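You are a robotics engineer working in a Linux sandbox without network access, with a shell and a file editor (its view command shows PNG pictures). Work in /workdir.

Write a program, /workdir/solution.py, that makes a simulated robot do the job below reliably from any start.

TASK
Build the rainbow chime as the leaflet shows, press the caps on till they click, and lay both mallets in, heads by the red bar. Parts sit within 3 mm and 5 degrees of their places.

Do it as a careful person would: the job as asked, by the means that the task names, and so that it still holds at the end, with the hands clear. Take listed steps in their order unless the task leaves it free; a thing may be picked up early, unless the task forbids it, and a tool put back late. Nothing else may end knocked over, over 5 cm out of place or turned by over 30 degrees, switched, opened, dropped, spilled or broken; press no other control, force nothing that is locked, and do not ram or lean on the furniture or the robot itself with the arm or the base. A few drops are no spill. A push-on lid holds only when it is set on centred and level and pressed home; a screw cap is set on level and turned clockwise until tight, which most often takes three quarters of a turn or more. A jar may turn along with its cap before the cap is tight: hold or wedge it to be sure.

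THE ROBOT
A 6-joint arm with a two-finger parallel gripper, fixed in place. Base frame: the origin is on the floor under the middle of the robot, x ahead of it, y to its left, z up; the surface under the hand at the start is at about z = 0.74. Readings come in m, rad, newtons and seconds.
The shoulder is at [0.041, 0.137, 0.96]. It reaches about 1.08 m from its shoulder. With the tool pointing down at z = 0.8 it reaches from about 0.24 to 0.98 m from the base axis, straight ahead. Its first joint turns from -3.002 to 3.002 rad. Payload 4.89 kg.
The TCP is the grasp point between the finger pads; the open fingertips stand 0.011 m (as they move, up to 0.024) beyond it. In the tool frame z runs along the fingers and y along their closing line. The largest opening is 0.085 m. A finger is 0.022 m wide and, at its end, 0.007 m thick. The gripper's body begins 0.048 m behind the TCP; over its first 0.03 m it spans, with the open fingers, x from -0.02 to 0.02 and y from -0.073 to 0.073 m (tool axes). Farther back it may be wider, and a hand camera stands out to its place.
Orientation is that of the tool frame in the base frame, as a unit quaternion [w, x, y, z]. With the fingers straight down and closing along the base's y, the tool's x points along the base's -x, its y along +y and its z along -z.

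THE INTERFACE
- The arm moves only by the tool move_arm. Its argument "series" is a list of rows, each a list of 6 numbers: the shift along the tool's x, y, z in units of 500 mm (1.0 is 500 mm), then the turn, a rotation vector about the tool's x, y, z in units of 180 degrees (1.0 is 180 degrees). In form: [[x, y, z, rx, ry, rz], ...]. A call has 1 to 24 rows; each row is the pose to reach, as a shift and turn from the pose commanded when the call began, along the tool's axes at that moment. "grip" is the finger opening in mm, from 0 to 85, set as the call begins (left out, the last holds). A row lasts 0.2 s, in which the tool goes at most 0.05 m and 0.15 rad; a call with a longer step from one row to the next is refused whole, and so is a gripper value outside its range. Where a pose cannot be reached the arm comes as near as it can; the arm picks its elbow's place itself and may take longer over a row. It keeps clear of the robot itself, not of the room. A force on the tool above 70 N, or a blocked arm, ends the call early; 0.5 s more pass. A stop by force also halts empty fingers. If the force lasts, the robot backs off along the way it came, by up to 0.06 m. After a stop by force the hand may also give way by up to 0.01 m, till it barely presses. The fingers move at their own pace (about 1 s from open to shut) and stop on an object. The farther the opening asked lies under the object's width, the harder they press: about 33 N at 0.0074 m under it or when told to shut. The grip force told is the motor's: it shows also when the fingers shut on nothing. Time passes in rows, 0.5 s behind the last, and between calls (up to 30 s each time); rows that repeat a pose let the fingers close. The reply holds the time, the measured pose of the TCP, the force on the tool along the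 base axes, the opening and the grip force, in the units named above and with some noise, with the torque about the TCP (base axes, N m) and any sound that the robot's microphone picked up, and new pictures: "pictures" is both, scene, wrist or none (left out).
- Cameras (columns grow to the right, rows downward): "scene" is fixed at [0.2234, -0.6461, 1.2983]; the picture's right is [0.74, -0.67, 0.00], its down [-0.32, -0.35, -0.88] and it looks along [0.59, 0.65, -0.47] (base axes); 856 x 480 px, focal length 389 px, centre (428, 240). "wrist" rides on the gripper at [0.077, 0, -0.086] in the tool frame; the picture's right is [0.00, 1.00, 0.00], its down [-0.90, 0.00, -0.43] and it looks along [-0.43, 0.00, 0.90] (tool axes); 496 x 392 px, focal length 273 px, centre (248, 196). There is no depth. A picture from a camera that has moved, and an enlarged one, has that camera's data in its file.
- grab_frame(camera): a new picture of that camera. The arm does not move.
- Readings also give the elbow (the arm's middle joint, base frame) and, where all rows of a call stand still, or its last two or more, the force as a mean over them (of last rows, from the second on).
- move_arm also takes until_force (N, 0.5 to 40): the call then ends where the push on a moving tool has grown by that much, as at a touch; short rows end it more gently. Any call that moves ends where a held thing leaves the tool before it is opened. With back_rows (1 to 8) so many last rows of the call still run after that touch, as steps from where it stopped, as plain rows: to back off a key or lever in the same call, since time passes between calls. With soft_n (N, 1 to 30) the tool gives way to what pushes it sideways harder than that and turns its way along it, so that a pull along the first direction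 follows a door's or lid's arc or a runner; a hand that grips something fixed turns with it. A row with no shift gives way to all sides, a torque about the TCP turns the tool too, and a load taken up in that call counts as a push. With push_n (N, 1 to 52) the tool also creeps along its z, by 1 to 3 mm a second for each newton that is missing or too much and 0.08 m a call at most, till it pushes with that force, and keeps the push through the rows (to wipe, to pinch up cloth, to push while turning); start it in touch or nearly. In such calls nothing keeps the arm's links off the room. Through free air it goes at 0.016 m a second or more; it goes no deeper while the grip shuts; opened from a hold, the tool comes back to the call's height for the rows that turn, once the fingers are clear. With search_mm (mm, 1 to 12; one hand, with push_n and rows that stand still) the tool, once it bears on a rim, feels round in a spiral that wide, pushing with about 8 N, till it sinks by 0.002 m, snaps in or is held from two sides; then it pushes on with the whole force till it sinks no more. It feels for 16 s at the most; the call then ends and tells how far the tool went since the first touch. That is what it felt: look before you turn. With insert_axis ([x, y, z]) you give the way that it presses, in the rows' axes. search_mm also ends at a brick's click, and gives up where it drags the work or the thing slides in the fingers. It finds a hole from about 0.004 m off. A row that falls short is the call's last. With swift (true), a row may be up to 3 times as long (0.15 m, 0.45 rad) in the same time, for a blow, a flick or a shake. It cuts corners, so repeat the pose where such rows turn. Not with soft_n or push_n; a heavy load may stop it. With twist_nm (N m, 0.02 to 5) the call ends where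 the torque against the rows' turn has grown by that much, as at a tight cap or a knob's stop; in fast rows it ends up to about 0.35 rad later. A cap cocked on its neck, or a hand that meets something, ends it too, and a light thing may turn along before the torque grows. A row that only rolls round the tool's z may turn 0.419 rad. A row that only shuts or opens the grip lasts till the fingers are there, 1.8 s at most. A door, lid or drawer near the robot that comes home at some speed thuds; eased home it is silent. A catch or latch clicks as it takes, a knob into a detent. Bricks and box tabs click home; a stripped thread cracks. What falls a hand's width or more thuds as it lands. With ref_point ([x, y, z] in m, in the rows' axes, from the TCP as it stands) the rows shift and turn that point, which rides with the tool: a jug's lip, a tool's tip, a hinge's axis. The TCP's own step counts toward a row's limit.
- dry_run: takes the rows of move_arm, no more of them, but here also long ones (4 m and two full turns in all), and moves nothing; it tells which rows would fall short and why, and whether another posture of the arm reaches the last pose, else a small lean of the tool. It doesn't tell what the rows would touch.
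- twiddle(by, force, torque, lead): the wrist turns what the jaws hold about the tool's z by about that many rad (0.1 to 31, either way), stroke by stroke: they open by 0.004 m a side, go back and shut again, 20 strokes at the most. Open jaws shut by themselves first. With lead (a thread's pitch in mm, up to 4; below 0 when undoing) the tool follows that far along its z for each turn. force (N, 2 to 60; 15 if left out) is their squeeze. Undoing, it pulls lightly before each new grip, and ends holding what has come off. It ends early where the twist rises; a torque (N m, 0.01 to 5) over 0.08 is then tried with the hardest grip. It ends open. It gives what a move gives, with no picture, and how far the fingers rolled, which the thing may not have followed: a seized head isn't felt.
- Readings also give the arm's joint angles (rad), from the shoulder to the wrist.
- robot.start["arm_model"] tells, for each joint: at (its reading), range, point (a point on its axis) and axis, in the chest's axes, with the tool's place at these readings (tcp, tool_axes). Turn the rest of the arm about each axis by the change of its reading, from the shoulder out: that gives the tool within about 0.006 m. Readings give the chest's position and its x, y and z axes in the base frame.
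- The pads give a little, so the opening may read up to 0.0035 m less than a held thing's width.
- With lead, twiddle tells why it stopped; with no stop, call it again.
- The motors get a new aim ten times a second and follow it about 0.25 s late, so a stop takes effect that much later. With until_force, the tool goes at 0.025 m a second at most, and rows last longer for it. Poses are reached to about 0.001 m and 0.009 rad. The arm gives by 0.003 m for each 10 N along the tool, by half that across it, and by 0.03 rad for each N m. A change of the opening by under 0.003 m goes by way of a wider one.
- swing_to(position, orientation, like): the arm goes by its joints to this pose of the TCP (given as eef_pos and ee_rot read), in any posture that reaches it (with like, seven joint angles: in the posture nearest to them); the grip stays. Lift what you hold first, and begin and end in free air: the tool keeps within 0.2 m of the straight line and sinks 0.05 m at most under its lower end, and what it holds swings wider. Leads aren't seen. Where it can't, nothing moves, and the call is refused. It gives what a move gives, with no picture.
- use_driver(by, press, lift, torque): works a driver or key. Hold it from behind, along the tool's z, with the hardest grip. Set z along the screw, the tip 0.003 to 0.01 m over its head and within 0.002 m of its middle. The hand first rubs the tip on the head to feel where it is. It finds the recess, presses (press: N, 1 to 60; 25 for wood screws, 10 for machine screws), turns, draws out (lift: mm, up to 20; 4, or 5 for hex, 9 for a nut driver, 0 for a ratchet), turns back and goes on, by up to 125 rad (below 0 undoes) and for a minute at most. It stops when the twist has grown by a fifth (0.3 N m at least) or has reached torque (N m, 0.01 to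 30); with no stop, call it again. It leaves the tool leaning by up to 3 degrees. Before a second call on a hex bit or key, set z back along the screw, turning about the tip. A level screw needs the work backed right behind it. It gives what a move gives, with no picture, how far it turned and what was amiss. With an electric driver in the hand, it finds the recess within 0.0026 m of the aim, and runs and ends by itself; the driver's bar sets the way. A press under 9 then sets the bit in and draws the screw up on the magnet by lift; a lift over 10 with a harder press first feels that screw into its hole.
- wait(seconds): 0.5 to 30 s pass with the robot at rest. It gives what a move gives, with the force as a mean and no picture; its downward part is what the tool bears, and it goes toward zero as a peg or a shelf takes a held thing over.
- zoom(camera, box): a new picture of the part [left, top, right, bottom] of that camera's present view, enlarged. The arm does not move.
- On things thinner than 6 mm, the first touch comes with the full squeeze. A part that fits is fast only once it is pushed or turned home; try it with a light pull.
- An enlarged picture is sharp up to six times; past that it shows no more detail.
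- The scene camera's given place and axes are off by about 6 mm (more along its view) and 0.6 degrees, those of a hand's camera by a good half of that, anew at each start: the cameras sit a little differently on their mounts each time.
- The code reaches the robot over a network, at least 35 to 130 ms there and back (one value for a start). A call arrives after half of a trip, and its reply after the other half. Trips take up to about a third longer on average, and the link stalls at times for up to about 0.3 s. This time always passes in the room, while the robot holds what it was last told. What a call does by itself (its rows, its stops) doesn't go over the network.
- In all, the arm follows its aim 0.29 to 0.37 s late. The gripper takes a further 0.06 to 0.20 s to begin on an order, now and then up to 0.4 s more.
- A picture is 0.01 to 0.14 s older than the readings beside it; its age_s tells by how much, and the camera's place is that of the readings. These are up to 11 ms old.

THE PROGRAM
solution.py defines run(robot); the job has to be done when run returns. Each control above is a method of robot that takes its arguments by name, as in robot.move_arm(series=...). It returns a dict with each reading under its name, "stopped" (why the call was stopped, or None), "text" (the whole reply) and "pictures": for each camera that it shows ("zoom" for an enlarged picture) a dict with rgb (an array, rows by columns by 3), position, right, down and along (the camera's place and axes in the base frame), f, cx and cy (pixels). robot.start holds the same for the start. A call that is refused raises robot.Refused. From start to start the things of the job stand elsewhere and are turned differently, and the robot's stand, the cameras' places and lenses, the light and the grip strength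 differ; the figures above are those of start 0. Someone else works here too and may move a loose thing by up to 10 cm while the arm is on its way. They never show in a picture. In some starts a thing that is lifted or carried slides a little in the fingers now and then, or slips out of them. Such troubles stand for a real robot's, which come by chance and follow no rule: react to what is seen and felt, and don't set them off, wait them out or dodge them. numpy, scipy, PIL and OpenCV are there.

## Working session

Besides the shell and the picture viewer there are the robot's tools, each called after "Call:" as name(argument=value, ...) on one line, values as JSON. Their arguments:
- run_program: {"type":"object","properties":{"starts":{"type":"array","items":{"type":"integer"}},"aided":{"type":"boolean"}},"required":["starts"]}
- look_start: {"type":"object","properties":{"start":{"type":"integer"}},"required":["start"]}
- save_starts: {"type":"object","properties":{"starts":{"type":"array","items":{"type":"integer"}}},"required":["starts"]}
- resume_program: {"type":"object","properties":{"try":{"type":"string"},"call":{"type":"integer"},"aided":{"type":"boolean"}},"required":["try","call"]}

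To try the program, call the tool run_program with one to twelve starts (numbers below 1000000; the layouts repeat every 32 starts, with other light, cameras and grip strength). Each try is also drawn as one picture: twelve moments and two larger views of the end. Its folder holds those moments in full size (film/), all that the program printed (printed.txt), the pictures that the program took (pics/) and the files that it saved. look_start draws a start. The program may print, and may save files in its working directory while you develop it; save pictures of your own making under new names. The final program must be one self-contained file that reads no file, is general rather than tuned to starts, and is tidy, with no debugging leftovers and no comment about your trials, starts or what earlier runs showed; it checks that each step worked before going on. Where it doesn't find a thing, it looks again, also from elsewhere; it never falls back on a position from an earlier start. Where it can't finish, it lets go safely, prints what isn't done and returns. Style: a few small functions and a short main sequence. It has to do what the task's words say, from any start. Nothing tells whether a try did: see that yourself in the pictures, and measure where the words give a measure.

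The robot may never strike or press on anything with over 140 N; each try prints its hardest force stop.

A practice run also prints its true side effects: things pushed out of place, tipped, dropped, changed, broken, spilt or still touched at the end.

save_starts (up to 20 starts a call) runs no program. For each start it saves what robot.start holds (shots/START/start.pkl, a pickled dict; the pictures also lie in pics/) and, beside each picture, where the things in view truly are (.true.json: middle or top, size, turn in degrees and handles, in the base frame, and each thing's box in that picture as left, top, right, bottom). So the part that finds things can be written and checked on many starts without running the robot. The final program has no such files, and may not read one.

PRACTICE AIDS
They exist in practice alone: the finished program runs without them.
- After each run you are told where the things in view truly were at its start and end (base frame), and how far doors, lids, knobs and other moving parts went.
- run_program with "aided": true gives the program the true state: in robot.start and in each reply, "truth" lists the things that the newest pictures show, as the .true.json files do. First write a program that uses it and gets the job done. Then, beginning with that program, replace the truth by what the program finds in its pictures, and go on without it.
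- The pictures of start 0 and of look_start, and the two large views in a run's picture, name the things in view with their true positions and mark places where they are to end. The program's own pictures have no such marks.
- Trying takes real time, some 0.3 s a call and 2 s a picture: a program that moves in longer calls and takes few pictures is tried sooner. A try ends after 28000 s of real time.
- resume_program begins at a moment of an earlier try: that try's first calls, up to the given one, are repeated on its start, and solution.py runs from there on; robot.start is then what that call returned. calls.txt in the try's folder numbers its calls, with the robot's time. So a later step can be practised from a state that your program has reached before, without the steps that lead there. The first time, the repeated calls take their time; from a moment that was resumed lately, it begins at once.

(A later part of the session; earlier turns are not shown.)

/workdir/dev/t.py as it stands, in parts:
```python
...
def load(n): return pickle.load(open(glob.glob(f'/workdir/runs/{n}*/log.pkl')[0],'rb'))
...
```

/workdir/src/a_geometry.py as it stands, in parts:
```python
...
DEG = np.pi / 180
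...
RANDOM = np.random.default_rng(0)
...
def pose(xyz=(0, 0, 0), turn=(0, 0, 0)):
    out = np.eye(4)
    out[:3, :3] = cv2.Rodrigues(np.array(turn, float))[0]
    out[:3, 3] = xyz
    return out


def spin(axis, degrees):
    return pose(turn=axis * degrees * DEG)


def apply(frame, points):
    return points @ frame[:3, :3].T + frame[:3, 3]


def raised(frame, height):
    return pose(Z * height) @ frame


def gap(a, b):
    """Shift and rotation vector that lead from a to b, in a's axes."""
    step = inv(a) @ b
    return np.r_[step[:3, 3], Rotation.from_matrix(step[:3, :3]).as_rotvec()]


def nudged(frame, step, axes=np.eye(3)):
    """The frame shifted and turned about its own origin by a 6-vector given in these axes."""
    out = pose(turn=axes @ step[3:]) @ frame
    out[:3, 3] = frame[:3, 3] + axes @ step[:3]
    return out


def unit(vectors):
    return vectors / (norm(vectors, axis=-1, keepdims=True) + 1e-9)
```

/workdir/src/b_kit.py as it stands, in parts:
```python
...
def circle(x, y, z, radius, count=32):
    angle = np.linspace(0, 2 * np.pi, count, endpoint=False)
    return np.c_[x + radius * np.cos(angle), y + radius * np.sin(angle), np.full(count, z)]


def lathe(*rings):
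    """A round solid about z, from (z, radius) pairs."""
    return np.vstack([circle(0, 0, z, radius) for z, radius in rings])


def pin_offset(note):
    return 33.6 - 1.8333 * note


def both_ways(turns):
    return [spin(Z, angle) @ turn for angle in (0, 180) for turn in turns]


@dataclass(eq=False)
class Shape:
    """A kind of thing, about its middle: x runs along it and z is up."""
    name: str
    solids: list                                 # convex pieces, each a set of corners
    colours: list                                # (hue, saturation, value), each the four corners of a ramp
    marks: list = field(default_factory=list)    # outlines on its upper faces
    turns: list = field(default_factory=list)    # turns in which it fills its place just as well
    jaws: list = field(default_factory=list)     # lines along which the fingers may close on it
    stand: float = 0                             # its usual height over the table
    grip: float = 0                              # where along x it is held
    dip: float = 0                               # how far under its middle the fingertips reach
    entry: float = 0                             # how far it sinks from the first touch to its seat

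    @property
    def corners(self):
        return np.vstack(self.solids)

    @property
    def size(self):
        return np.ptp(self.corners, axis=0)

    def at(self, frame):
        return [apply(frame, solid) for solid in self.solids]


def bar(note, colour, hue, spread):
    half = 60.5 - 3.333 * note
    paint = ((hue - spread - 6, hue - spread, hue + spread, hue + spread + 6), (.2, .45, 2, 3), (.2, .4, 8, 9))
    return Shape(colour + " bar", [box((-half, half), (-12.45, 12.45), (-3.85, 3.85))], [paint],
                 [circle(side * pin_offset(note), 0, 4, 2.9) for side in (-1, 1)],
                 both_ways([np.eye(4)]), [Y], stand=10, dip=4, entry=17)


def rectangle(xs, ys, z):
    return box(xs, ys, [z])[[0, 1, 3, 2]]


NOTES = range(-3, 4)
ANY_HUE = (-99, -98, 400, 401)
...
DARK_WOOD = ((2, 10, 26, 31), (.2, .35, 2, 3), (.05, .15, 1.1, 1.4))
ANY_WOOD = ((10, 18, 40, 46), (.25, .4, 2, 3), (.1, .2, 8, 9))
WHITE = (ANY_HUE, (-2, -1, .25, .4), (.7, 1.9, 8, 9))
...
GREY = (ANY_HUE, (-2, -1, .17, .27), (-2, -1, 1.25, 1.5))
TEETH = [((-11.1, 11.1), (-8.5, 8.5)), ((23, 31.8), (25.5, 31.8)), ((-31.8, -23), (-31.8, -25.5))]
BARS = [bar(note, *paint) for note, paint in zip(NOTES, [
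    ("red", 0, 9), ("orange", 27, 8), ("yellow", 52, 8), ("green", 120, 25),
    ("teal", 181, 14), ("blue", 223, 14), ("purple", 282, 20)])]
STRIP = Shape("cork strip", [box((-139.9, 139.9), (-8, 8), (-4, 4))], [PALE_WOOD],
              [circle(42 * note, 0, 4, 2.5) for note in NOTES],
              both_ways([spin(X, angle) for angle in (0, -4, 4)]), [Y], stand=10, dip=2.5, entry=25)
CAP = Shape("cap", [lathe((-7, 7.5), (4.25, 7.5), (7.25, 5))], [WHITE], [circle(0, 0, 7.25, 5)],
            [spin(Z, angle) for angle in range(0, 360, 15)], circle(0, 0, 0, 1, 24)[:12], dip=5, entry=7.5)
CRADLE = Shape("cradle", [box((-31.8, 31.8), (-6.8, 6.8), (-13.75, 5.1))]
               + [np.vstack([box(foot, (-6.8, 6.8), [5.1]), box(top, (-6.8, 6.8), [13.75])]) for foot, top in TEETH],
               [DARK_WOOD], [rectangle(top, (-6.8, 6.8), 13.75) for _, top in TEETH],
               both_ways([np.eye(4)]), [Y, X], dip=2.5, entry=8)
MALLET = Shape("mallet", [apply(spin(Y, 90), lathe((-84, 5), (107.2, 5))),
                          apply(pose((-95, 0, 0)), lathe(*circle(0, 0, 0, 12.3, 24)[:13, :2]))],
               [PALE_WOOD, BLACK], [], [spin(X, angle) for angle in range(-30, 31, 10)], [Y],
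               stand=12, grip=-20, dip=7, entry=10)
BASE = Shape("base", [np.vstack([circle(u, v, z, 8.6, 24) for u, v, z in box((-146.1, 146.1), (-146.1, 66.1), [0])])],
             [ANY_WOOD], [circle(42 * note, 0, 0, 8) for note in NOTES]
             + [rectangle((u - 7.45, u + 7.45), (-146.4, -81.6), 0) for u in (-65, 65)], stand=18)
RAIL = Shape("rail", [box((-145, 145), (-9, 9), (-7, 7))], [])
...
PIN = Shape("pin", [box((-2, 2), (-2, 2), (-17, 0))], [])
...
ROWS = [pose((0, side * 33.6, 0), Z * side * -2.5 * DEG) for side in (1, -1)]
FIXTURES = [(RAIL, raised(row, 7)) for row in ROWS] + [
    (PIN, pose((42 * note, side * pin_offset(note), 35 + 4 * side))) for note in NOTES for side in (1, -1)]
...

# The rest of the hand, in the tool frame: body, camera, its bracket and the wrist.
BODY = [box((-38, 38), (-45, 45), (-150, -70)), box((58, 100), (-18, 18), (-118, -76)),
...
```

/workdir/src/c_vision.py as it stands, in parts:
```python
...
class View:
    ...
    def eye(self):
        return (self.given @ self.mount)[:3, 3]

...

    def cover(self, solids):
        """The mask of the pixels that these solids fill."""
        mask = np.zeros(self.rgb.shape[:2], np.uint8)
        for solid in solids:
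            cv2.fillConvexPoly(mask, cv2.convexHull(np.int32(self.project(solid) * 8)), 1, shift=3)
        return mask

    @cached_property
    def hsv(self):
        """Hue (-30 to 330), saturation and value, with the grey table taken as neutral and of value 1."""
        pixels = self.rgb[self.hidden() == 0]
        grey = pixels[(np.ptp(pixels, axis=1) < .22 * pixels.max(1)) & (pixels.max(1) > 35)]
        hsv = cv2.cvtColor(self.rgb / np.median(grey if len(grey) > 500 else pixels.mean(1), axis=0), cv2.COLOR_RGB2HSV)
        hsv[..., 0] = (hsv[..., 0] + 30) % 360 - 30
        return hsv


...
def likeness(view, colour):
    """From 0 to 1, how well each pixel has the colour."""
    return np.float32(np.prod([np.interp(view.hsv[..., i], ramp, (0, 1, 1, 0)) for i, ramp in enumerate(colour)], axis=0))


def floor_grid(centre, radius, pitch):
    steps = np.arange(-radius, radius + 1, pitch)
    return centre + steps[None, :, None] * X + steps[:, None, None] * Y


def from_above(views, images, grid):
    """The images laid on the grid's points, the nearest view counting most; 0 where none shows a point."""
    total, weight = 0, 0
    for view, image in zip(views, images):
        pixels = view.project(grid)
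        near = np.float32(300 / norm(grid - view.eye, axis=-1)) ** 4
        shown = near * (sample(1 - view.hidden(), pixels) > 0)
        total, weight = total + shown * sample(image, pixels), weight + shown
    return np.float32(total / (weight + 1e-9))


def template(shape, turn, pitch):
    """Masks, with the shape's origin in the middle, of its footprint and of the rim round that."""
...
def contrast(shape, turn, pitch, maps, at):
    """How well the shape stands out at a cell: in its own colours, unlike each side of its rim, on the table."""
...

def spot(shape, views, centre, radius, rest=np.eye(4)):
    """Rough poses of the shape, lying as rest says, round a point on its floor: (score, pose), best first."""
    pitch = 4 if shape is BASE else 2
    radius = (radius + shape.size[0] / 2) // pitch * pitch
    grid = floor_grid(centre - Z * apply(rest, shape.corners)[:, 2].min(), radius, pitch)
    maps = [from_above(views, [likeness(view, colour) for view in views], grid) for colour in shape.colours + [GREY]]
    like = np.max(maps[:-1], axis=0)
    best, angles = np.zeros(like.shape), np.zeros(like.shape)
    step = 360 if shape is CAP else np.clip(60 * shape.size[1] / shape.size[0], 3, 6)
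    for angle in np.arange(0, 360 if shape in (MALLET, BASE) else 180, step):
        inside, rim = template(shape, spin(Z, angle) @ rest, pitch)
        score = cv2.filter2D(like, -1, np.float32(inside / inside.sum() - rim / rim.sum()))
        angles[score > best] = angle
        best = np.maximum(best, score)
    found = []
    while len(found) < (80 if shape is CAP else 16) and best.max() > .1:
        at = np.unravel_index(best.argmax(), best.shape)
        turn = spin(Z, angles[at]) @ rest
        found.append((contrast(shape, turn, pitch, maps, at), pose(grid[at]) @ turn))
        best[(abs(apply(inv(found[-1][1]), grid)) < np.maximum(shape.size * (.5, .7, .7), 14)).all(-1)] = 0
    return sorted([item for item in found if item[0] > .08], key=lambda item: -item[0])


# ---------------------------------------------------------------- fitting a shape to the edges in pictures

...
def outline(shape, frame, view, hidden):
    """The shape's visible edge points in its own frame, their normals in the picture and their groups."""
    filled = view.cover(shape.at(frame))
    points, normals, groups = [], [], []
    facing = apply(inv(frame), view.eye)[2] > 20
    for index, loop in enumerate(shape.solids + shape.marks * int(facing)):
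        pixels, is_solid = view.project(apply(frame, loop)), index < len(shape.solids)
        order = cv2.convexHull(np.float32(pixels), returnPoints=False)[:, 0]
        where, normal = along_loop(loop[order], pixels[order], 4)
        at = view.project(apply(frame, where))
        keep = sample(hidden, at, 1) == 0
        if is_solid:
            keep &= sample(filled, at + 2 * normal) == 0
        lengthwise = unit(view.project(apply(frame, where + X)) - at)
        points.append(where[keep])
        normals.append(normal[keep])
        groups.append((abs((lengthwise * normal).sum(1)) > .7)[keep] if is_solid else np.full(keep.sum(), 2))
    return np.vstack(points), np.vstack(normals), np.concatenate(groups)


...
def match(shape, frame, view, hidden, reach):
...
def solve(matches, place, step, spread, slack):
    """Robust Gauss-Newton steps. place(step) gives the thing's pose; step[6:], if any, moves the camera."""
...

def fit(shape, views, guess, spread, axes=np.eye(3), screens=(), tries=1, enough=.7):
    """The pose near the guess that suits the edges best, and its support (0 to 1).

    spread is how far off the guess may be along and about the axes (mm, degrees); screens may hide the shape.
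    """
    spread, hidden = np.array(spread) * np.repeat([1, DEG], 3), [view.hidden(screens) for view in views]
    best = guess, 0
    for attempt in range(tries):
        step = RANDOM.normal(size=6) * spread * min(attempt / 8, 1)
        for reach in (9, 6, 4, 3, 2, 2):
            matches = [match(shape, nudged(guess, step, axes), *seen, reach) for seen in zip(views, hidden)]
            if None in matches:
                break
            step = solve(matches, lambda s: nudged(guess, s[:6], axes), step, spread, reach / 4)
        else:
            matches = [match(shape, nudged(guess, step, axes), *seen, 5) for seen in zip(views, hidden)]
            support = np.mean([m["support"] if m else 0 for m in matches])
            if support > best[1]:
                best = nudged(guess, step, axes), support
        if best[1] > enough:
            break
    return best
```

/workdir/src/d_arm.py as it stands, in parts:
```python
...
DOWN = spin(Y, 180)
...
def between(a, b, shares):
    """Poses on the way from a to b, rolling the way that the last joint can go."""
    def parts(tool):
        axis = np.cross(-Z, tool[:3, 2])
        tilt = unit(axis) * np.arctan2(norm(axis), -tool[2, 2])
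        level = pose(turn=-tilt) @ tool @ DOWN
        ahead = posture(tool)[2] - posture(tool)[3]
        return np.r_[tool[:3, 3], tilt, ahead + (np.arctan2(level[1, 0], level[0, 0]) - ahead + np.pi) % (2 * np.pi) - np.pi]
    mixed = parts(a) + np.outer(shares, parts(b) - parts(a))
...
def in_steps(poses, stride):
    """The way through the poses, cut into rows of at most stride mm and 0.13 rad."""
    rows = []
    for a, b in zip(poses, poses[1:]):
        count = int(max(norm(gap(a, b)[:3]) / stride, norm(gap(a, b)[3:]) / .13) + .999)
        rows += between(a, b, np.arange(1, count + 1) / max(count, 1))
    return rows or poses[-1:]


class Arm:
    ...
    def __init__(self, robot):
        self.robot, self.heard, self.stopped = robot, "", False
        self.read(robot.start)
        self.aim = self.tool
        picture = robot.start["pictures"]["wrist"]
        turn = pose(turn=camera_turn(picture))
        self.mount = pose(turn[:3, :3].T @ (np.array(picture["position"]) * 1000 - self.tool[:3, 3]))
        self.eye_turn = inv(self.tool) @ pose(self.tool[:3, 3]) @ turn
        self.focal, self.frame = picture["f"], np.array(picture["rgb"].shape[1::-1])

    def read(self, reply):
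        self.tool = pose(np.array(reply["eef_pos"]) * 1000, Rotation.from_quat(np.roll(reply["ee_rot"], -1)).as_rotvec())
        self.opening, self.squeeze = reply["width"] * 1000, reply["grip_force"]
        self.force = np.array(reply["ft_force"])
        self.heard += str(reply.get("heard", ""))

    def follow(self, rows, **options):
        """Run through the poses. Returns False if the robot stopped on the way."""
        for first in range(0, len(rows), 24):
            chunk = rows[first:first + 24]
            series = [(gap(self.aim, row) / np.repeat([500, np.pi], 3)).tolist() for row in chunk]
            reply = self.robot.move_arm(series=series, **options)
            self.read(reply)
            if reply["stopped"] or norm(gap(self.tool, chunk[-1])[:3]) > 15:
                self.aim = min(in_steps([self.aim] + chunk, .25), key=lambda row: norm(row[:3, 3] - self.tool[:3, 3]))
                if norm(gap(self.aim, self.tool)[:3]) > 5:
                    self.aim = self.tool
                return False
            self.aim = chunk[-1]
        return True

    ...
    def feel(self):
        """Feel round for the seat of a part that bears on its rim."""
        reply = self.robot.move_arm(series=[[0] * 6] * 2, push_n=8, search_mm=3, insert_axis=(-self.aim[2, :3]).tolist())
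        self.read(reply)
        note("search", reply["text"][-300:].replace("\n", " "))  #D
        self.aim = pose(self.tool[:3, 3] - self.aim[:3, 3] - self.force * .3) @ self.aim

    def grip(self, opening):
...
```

View /workdir/tmp/m.png

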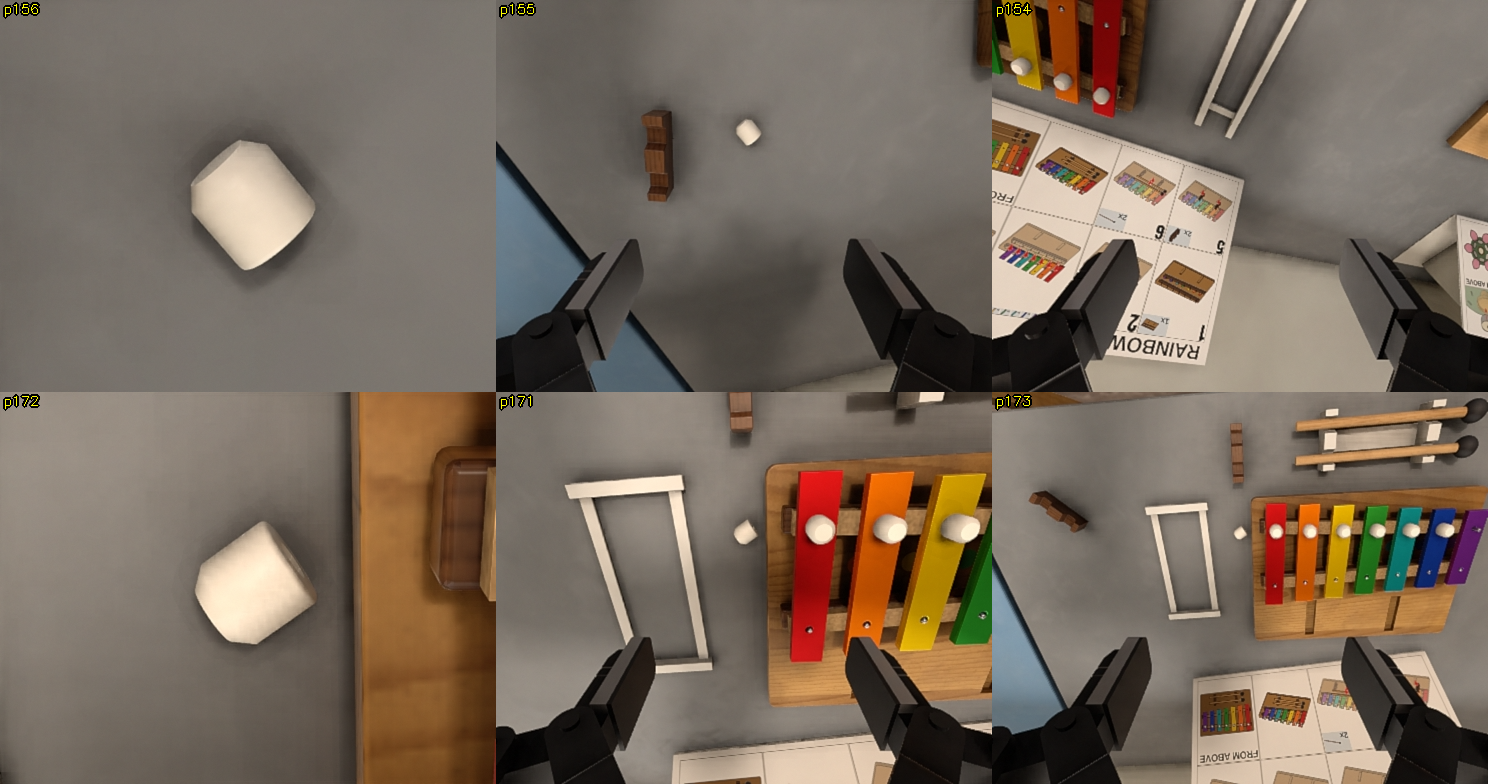

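```bash
cd /workdir/dev && cat > v1.py <<'E'
from t import *
import collections,re
C=collections.Counter()
for d in sorted(glob.glob('/workdir/runs/00[89]*/log.pkl')):
    L,F=pickle.load(open(d,'rb'))
    for r in L:
        if r.get('stopped'): C[re.sub(r'[\d.]+','#',r['stopped'])[:230]]+=1
for k,v in C.items(): print(v,k)
print(L[5].keys())
E
python v1.py; grep -h " mount " ../runs/00[89]*/notes.txt | sed 's/.*median/median/' | cut -c1-16 | tr '\n' ' '; echo; grep -h " seated " ../runs/009*/notes.txt | python -c "
import sys,re,numpy as np
A=np.array([[float(x) for x in re.findall(r'-?\d+\.?\d*(?:e-?\d+)?',l.split('seated')[1])] for l in sys.stdin])
print(len(A)); print(np.percentile(np.linalg.norm(A[:,:3],axis=1),[50,90,99,100]),np.percentile(np.linalg.norm(A[:,3:6],axis=1),[50,90,99,100]),np.percentile(A[:,6],[0,1,10,50]))"
grep -h " base check " ../runs/009*/notes.txt | python -c "
import sys,re,numpy as np
A=np.array([[float(x) for x in re.findall(r'-?\d+\.?\d*(?:e-?\d+)?',l.split('check')[1])] for l in sys.stdin])
print(len(A)); print(np.percentile(np.linalg.norm(A[:,:2],axis=1),[50,90,95,99,100]),np.percentile(abs(A[:,5]),[50,90,99,100]),np.percentile(A[:,6],[0,1,10,50]))"; cp -r /workdir/src /workdir/dev/src_v1
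```

```text
397 stopped in row #: the force on the tool changed by as much as was asked; the commanded pose now lies on the row's line, as far along as the tool got
2 stopped in row #: the held thing left the tool; the commanded pose is now the measured one
11 stopped in row #: it sank and bears again, or is held from two sides; the commanded pose is now the measured one
dict_keys(['stopped', 'clock', 'eef_pos', 'ee_rot', 'ft_force', 'moment', 'width', 'grip_force', 'joint angles', 'elbow', "joints allow a turn about the tool's z of", 'chest position', 'chest axes', 'call', 'args', 'pictures'])
median px 0.1763 median px 0.1541 median px 0.1541 median px 0.1809 median px 0.1639 median px 0.1705 median px 0.1814 median px 0.1684 median px 0.1763 median px 0.1834 median px 0.1846 median px 0.1684 median px 0.1657 median px 0.1703 median px 0.1852 median px 0.1894 
230
[0.67319685 1.375707   1.83053816 2.77679672] [0.33151083 0.81695165 1.40173151 1.97537338] [0.44   0.4829 0.679  0.8   ]
230
[0.27230422 0.57455143 0.73018148 1.68483495 3.13312943] [0.04   0.1    0.4259 0.67  ] [0.49   0.5558 0.659  0.79  ]
```

```bash
cd /workdir && ls dev/src_v1 && python - <<'E'
import re
def sub(f,a,b,n=1):
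    s=open(f).read(); assert s.count(a)>=1,(f,a); open(f,'w').write(s.replace(a,b,n))
f='src/a_geometry.py'
sub(f,'''def unit(vectors):''','''def tilt(frame):
    return np.arccos(np.clip(frame[2, 2], -1, 1)) / DEG


def lowest(frame, solids):
    return apply(frame, np.vstack(solids))[:, 2].min()


def unit(vectors):''')
f='src/b_kit.py'
sub(f,'''def both_ways(turns):
''','''def rolls(*angles):
    return [spin(X, angle) for angle in angles]


def both_ways(turns):
''')
sub(f,'''    marks: list = field(default_factory=list)    # outlines on its upper faces
''','''    marks: list = field(default_factory=list)    # outlines on its upper and lower faces
    rests: list = field(default_factory=list)    # turns in which it may come to lie, upright first
''')
sub(f,'''    @property
    def corners(self):''','''    @cached_property
    def corners(self):''')
sub(f,'''    @property
    def size(self):''','''    @cached_property
    def size(self):''')
sub(f,"how far under its middle the fingertips reach","how far under its middle the fingertips reach at most")
sub(f,'''def bar(note, colour''','''@dataclass(eq=False)
class Place:
    """Where a thing belongs, in the base's frame."""
    shape: Shape
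    frame: np.ndarray


def bar(note, colour''')
sub(f,"both_ways([np.eye(4)]), [Y], stand=10, dip=4, entry=17)","rolls(0, 90, -90), both_ways(rolls(0)), [Y, Z], stand=10, dip=6.5, entry=17)")
sub(f,"ANY_WOOD = ((10, 18, 40, 46), (.25, .4, 2, 3), (.1, .2, 8, 9))","COLOURED = (ANY_HUE, (.25, .4, 2, 3), (.1, .2, 8, 9))")
sub(f,"[ANY_WOOD]","[COLOURED]")
sub(f,"both_ways([spin(X, angle) for angle in (0, -4, 4)]), [Y], stand=10, dip=2.5, entry=25)","rolls(0, 90, -90), both_ways(rolls(0, -4, 4)), [Y, Z], stand=10, dip=3.5, entry=25)")
s=open(f).read()
a=s.index('CAP = Shape'); b=s.index('CRADLE = Shape')
s=s[:a]+'''CAP = Shape("cap", [lathe((-7, 7.5), (4.25, 7.5), (7.25, 5))], [WHITE],
            [circle(0, 0, 7.25, 5), circle(0, 0, -7, 7.5), circle(0, 0, -7, 2.2)],
            rolls(0, 180) + [spin(Z, angle) @ spin(Y, 90) for angle in range(0, 360, 45)],
            [spin(Z, angle) for angle in range(0, 360, 15)],
            [*circle(0, 0, 0, 1, 24)[:12], *circle(0, 0, 0, 1, 24)[1:12, [2, 0, 1]]], dip=6.3, entry=7.5)
'''+s[b:]
open(f,'w').write(s)
sub(f,'''[DARK_WOOD], [rectangle(top, (-6.8, 6.8), 13.75) for _, top in TEETH],
               both_ways([np.eye(4)]), [Y, X], dip=2.5, entry=8)''','''[DARK_WOOD], [rectangle(top, (-6.8, 6.8), 13.75) for _, top in TEETH]
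               + [rectangle((-31.8, 31.8), (-6.8, 6.8), -13.75)],
               rolls(0, 90, -90, 180), both_ways(rolls(0)), [Y, X, Z], dip=5.5, entry=8)''')
sub(f,'''[], [spin(X, angle) for angle in range(-30, 31, 10)], [Y],
               stand=12, grip=-20, dip=7, entry=10)''','''[], rolls(0), rolls(*range(-30, 31, 10)), [Y],
               stand=12, grip=-20, dip=10, entry=10)''')
s=open(f).read()
a=s.index('FIXTURES = '); b=s.index('# The rest of the hand')
s=s[:a]+'''FIXTURES = [Place(BASE, pose())] + [Place(RAIL, raised(row, 7)) for row in ROWS] + [
    Place(PIN, pose((42 * note, side * pin_offset(note), 35 + 4 * side))) for note in NOTES for side in (1, -1)]
STEPS = [[Place(STRIP, raised(row, 18)) for row in ROWS],
         [Place(shape, pose((42 * note, 0, 26), Z * 90 * DEG)) for note, shape in zip(NOTES, BARS)],
         [Place(CAP, pose((42 * note, pin_offset(note), 39))) for note in NOTES],
         [Place(CRADLE, pose((u, -114.1, 5.75), Z * 90 * DEG)) for u in (-65, 65)],
         [Place(MALLET, pose((-7.5, v, 16.2))) for v in (-97, -131)]]

'''+s[b:]
open(f,'w').write(s)

f='src/c_vision.py'
sub(f,'''def from_above(views, images, grid):''','''def from_above(views, images, grid, screens=()):''')
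sub(f,"view.hidden(), pixels) > 0)","view.hidden(screens), pixels) > 0)")
s=open(f).read()
a=s.index('def spot('); b=s.index('# ---------------------------------------------------------------- fitting')
s=s[:a]+'''def spot(shape, views, centre, radius, screens=()):
    """Rough poses of the upright shape round a point on its floor, by its colours: (score, pose), best first."""
    pitch = 4 if shape is BASE else 2
    radius = (radius + shape.size[0] / 2) // pitch * pitch
    grid = floor_grid(centre - Z * shape.corners[:, 2].min(), radius, pitch)
    maps = [from_above(views, [likeness(view, colour) for view in views], grid, screens) for colour in shape.colours + [GREY]]
    like = np.max(maps[:-1], axis=0)
    best, angles = np.zeros(like.shape), np.zeros(like.shape)
    step = 360 if shape is CAP else np.clip(60 * shape.size[1] / shape.size[0], 3, 6)
    for angle in np.arange(0, 360 if shape in (MALLET, BASE) else 180, step):
        inside, rim = template(shape, spin(Z, angle), pitch)
        score = cv2.filter2D(like, -1, np.float32(inside / inside.sum() - rim / rim.sum()))
        angles[score > best] = angle
        best = np.maximum(best, score)
    found = []
    while len(found) < (80 if shape is CAP else 16) and best.max() > .1:
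        at = np.unravel_index(best.argmax(), best.shape)
        turn = spin(Z, angles[at])
        found.append((contrast(shape, turn, pitch, maps, at), pose(grid[at]) @ turn))
        best[(abs(apply(inv(found[-1][1]), grid)) < np.maximum(shape.size * (.5, .7, .7), 14)).all(-1)] = 0
    return sorted([item for item in found if item[0] > .08], key=lambda item: -item[0])


'''+s[b:]
open(f,'w').write(s)
sub(f,'''    facing = apply(inv(frame), view.eye)[2] > 20
    for index, loop in enumerate(shape.solids + shape.marks * int(facing)):''','''    height = apply(inv(frame), view.eye)[2]
    facing = [mark for mark in shape.marks if height * np.copysign(1, mark[0, 2]) > 20]
    for index, loop in enumerate(shape.solids + facing):''')
s=open(f).read()
a=s.index('    spread, hidden = np.array(spread)')
s=s[:a]+'''    def matches(step, reach):
        return [m for seen in zip(views, hidden) if (m := match(shape, nudged(guess, step, axes), *seen, reach))]

    spread, hidden = np.array(spread) * np.repeat([1, DEG], 3), [view.hidden(screens) for view in views]
    best = guess, 0
    for attempt in range(tries):
        step = RANDOM.normal(size=6) * spread * np.clip((attempt - 1) / 8, 0, 1)
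        for reach in (9, 6, 4, 3, 2, 2) if attempt else (3, 2, 2):
            if found := matches(step, reach):
                step = solve(found, lambda s: nudged(guess, s[:6], axes), step, spread, reach / 4)
        support = np.mean([m["support"] for m in matches(step, 5)] or [0])
        if support > best[1]:
            best = nudged(guess, step, axes), support
        if best[1] > enough:
            break
    return best


def recognise(shape, views, guess, screens):
    """The pose and support of a part near the upright guess, on whatever side it lies and however it leans."""
    fits = []
    for rest in shape.rests:
        frame = raised(guess @ rest, shape.corners[:, 2].min() - lowest(rest, shape.solids))
        fits.append(fit(shape, views, frame, (2, 2, 3, 1, 1, 15 if shape is CAP else 4), screens=screens, tries=8))
        if fits[0][1] > .66:
            return fits[0]
    frame, support = max(fits, key=lambda item: item[1])
    leaning = fit(shape, views, frame, (4, 4, 5, 12, 8, 6), screens=screens, tries=30) if .2 < support < .6 else (frame, 0)
    return leaning if leaning[1] > support + .05 else (frame, support)
'''
open(f,'w').write(s)
sub(f,"screens=(), tries=1, enough=.7):","screens=(), tries=2, enough=.7):")

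f='src/d_arm.py'
sub(f,'''        count = int(max(norm(gap(a, b)[:3]) / stride, norm(gap(a, b)[3:]) / .13) + .999)
''','''        rough = between(a, b, np.linspace(0, 1, 5))
        turn = 4 * max(norm(gap(p, q)[3:]) for p, q in zip(rough, rough[1:]))
        count = int(max(norm(gap(a, b)[:3]) / stride, turn / .13) + .999)
''')
sub(f,'''        tilt = unit(axis) * np.arctan2(norm(axis), -tool[2, 2])
        level = pose(turn=-tilt) @ tool @ DOWN''','''        lean = unit(axis) * np.arctan2(norm(axis), -tool[2, 2])
        level = pose(turn=-lean) @ tool @ DOWN''')
sub(f,"np.r_[tool[:3, 3], tilt, ahead","np.r_[tool[:3, 3], lean, ahead")
sub(f,'''                if norm(gap(self.aim, self.tool)[:3]) > 5:
''','''                if "the measured one" in str(reply["stopped"]) or norm(gap(self.aim, self.tool)[:3]) > 5:
''')
sub(f,'''        self.aim = pose(self.tool[:3, 3] - self.aim[:3, 3] - self.force * .3) @ self.aim
''','''        sunk = pose(self.tool[:3, 3] - self.aim[:3, 3] - self.force * .3) @ self.aim
        self.aim = self.tool if reply["stopped"] else sunk
''')
sub(f,'''        self.robot, self.heard, self.stopped = robot, "", False''','''        self.robot, self.heard = robot, ""''')
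sub(f,'''    def follow(self, rows''','''    @property
    def holding(self):
        return self.squeeze > 5 and self.opening > 2.5

    def follow(self, rows''')
E
grep -h gripped runs/009*/notes.txt | awk '{print $5, $6}' | sort -n | awk 'NR%20==1' | tr '\n' ';'; python - <<'E'
import pickle,glob
L,F=pickle.load(open('/workdir/runs/009_start10/log.pkl','rb'))
for i,r in enumerate(L):
    if r.get('stopped') and 'left the tool' in r['stopped']:
        for q in L[i-1:i+3]: print(q['call'],q.get('width'),q.get('grip_force'))
print(sorted({round(r['grip_force']) for r in L if 'grip_force' in r}))
E
```

```text
a_geometry.py
b_kit.py
c_vision.py
d_arm.py
e_plan.py
f_job.py
9.4 21.0;13.7 21.7;14.2 38.9;14.6 40.5;14.8 22.7;14.9 29.9;15.1 26.0;16.3 20.8;24.7 33.4;25.0 23.3;25.3 36.8;25.6 37.5;move_arm 0.0148 41.6
move_arm 0.0 30.9
move_arm 0.0814 0.1
grab_frame None None
[0, 31, 41, 42]
```

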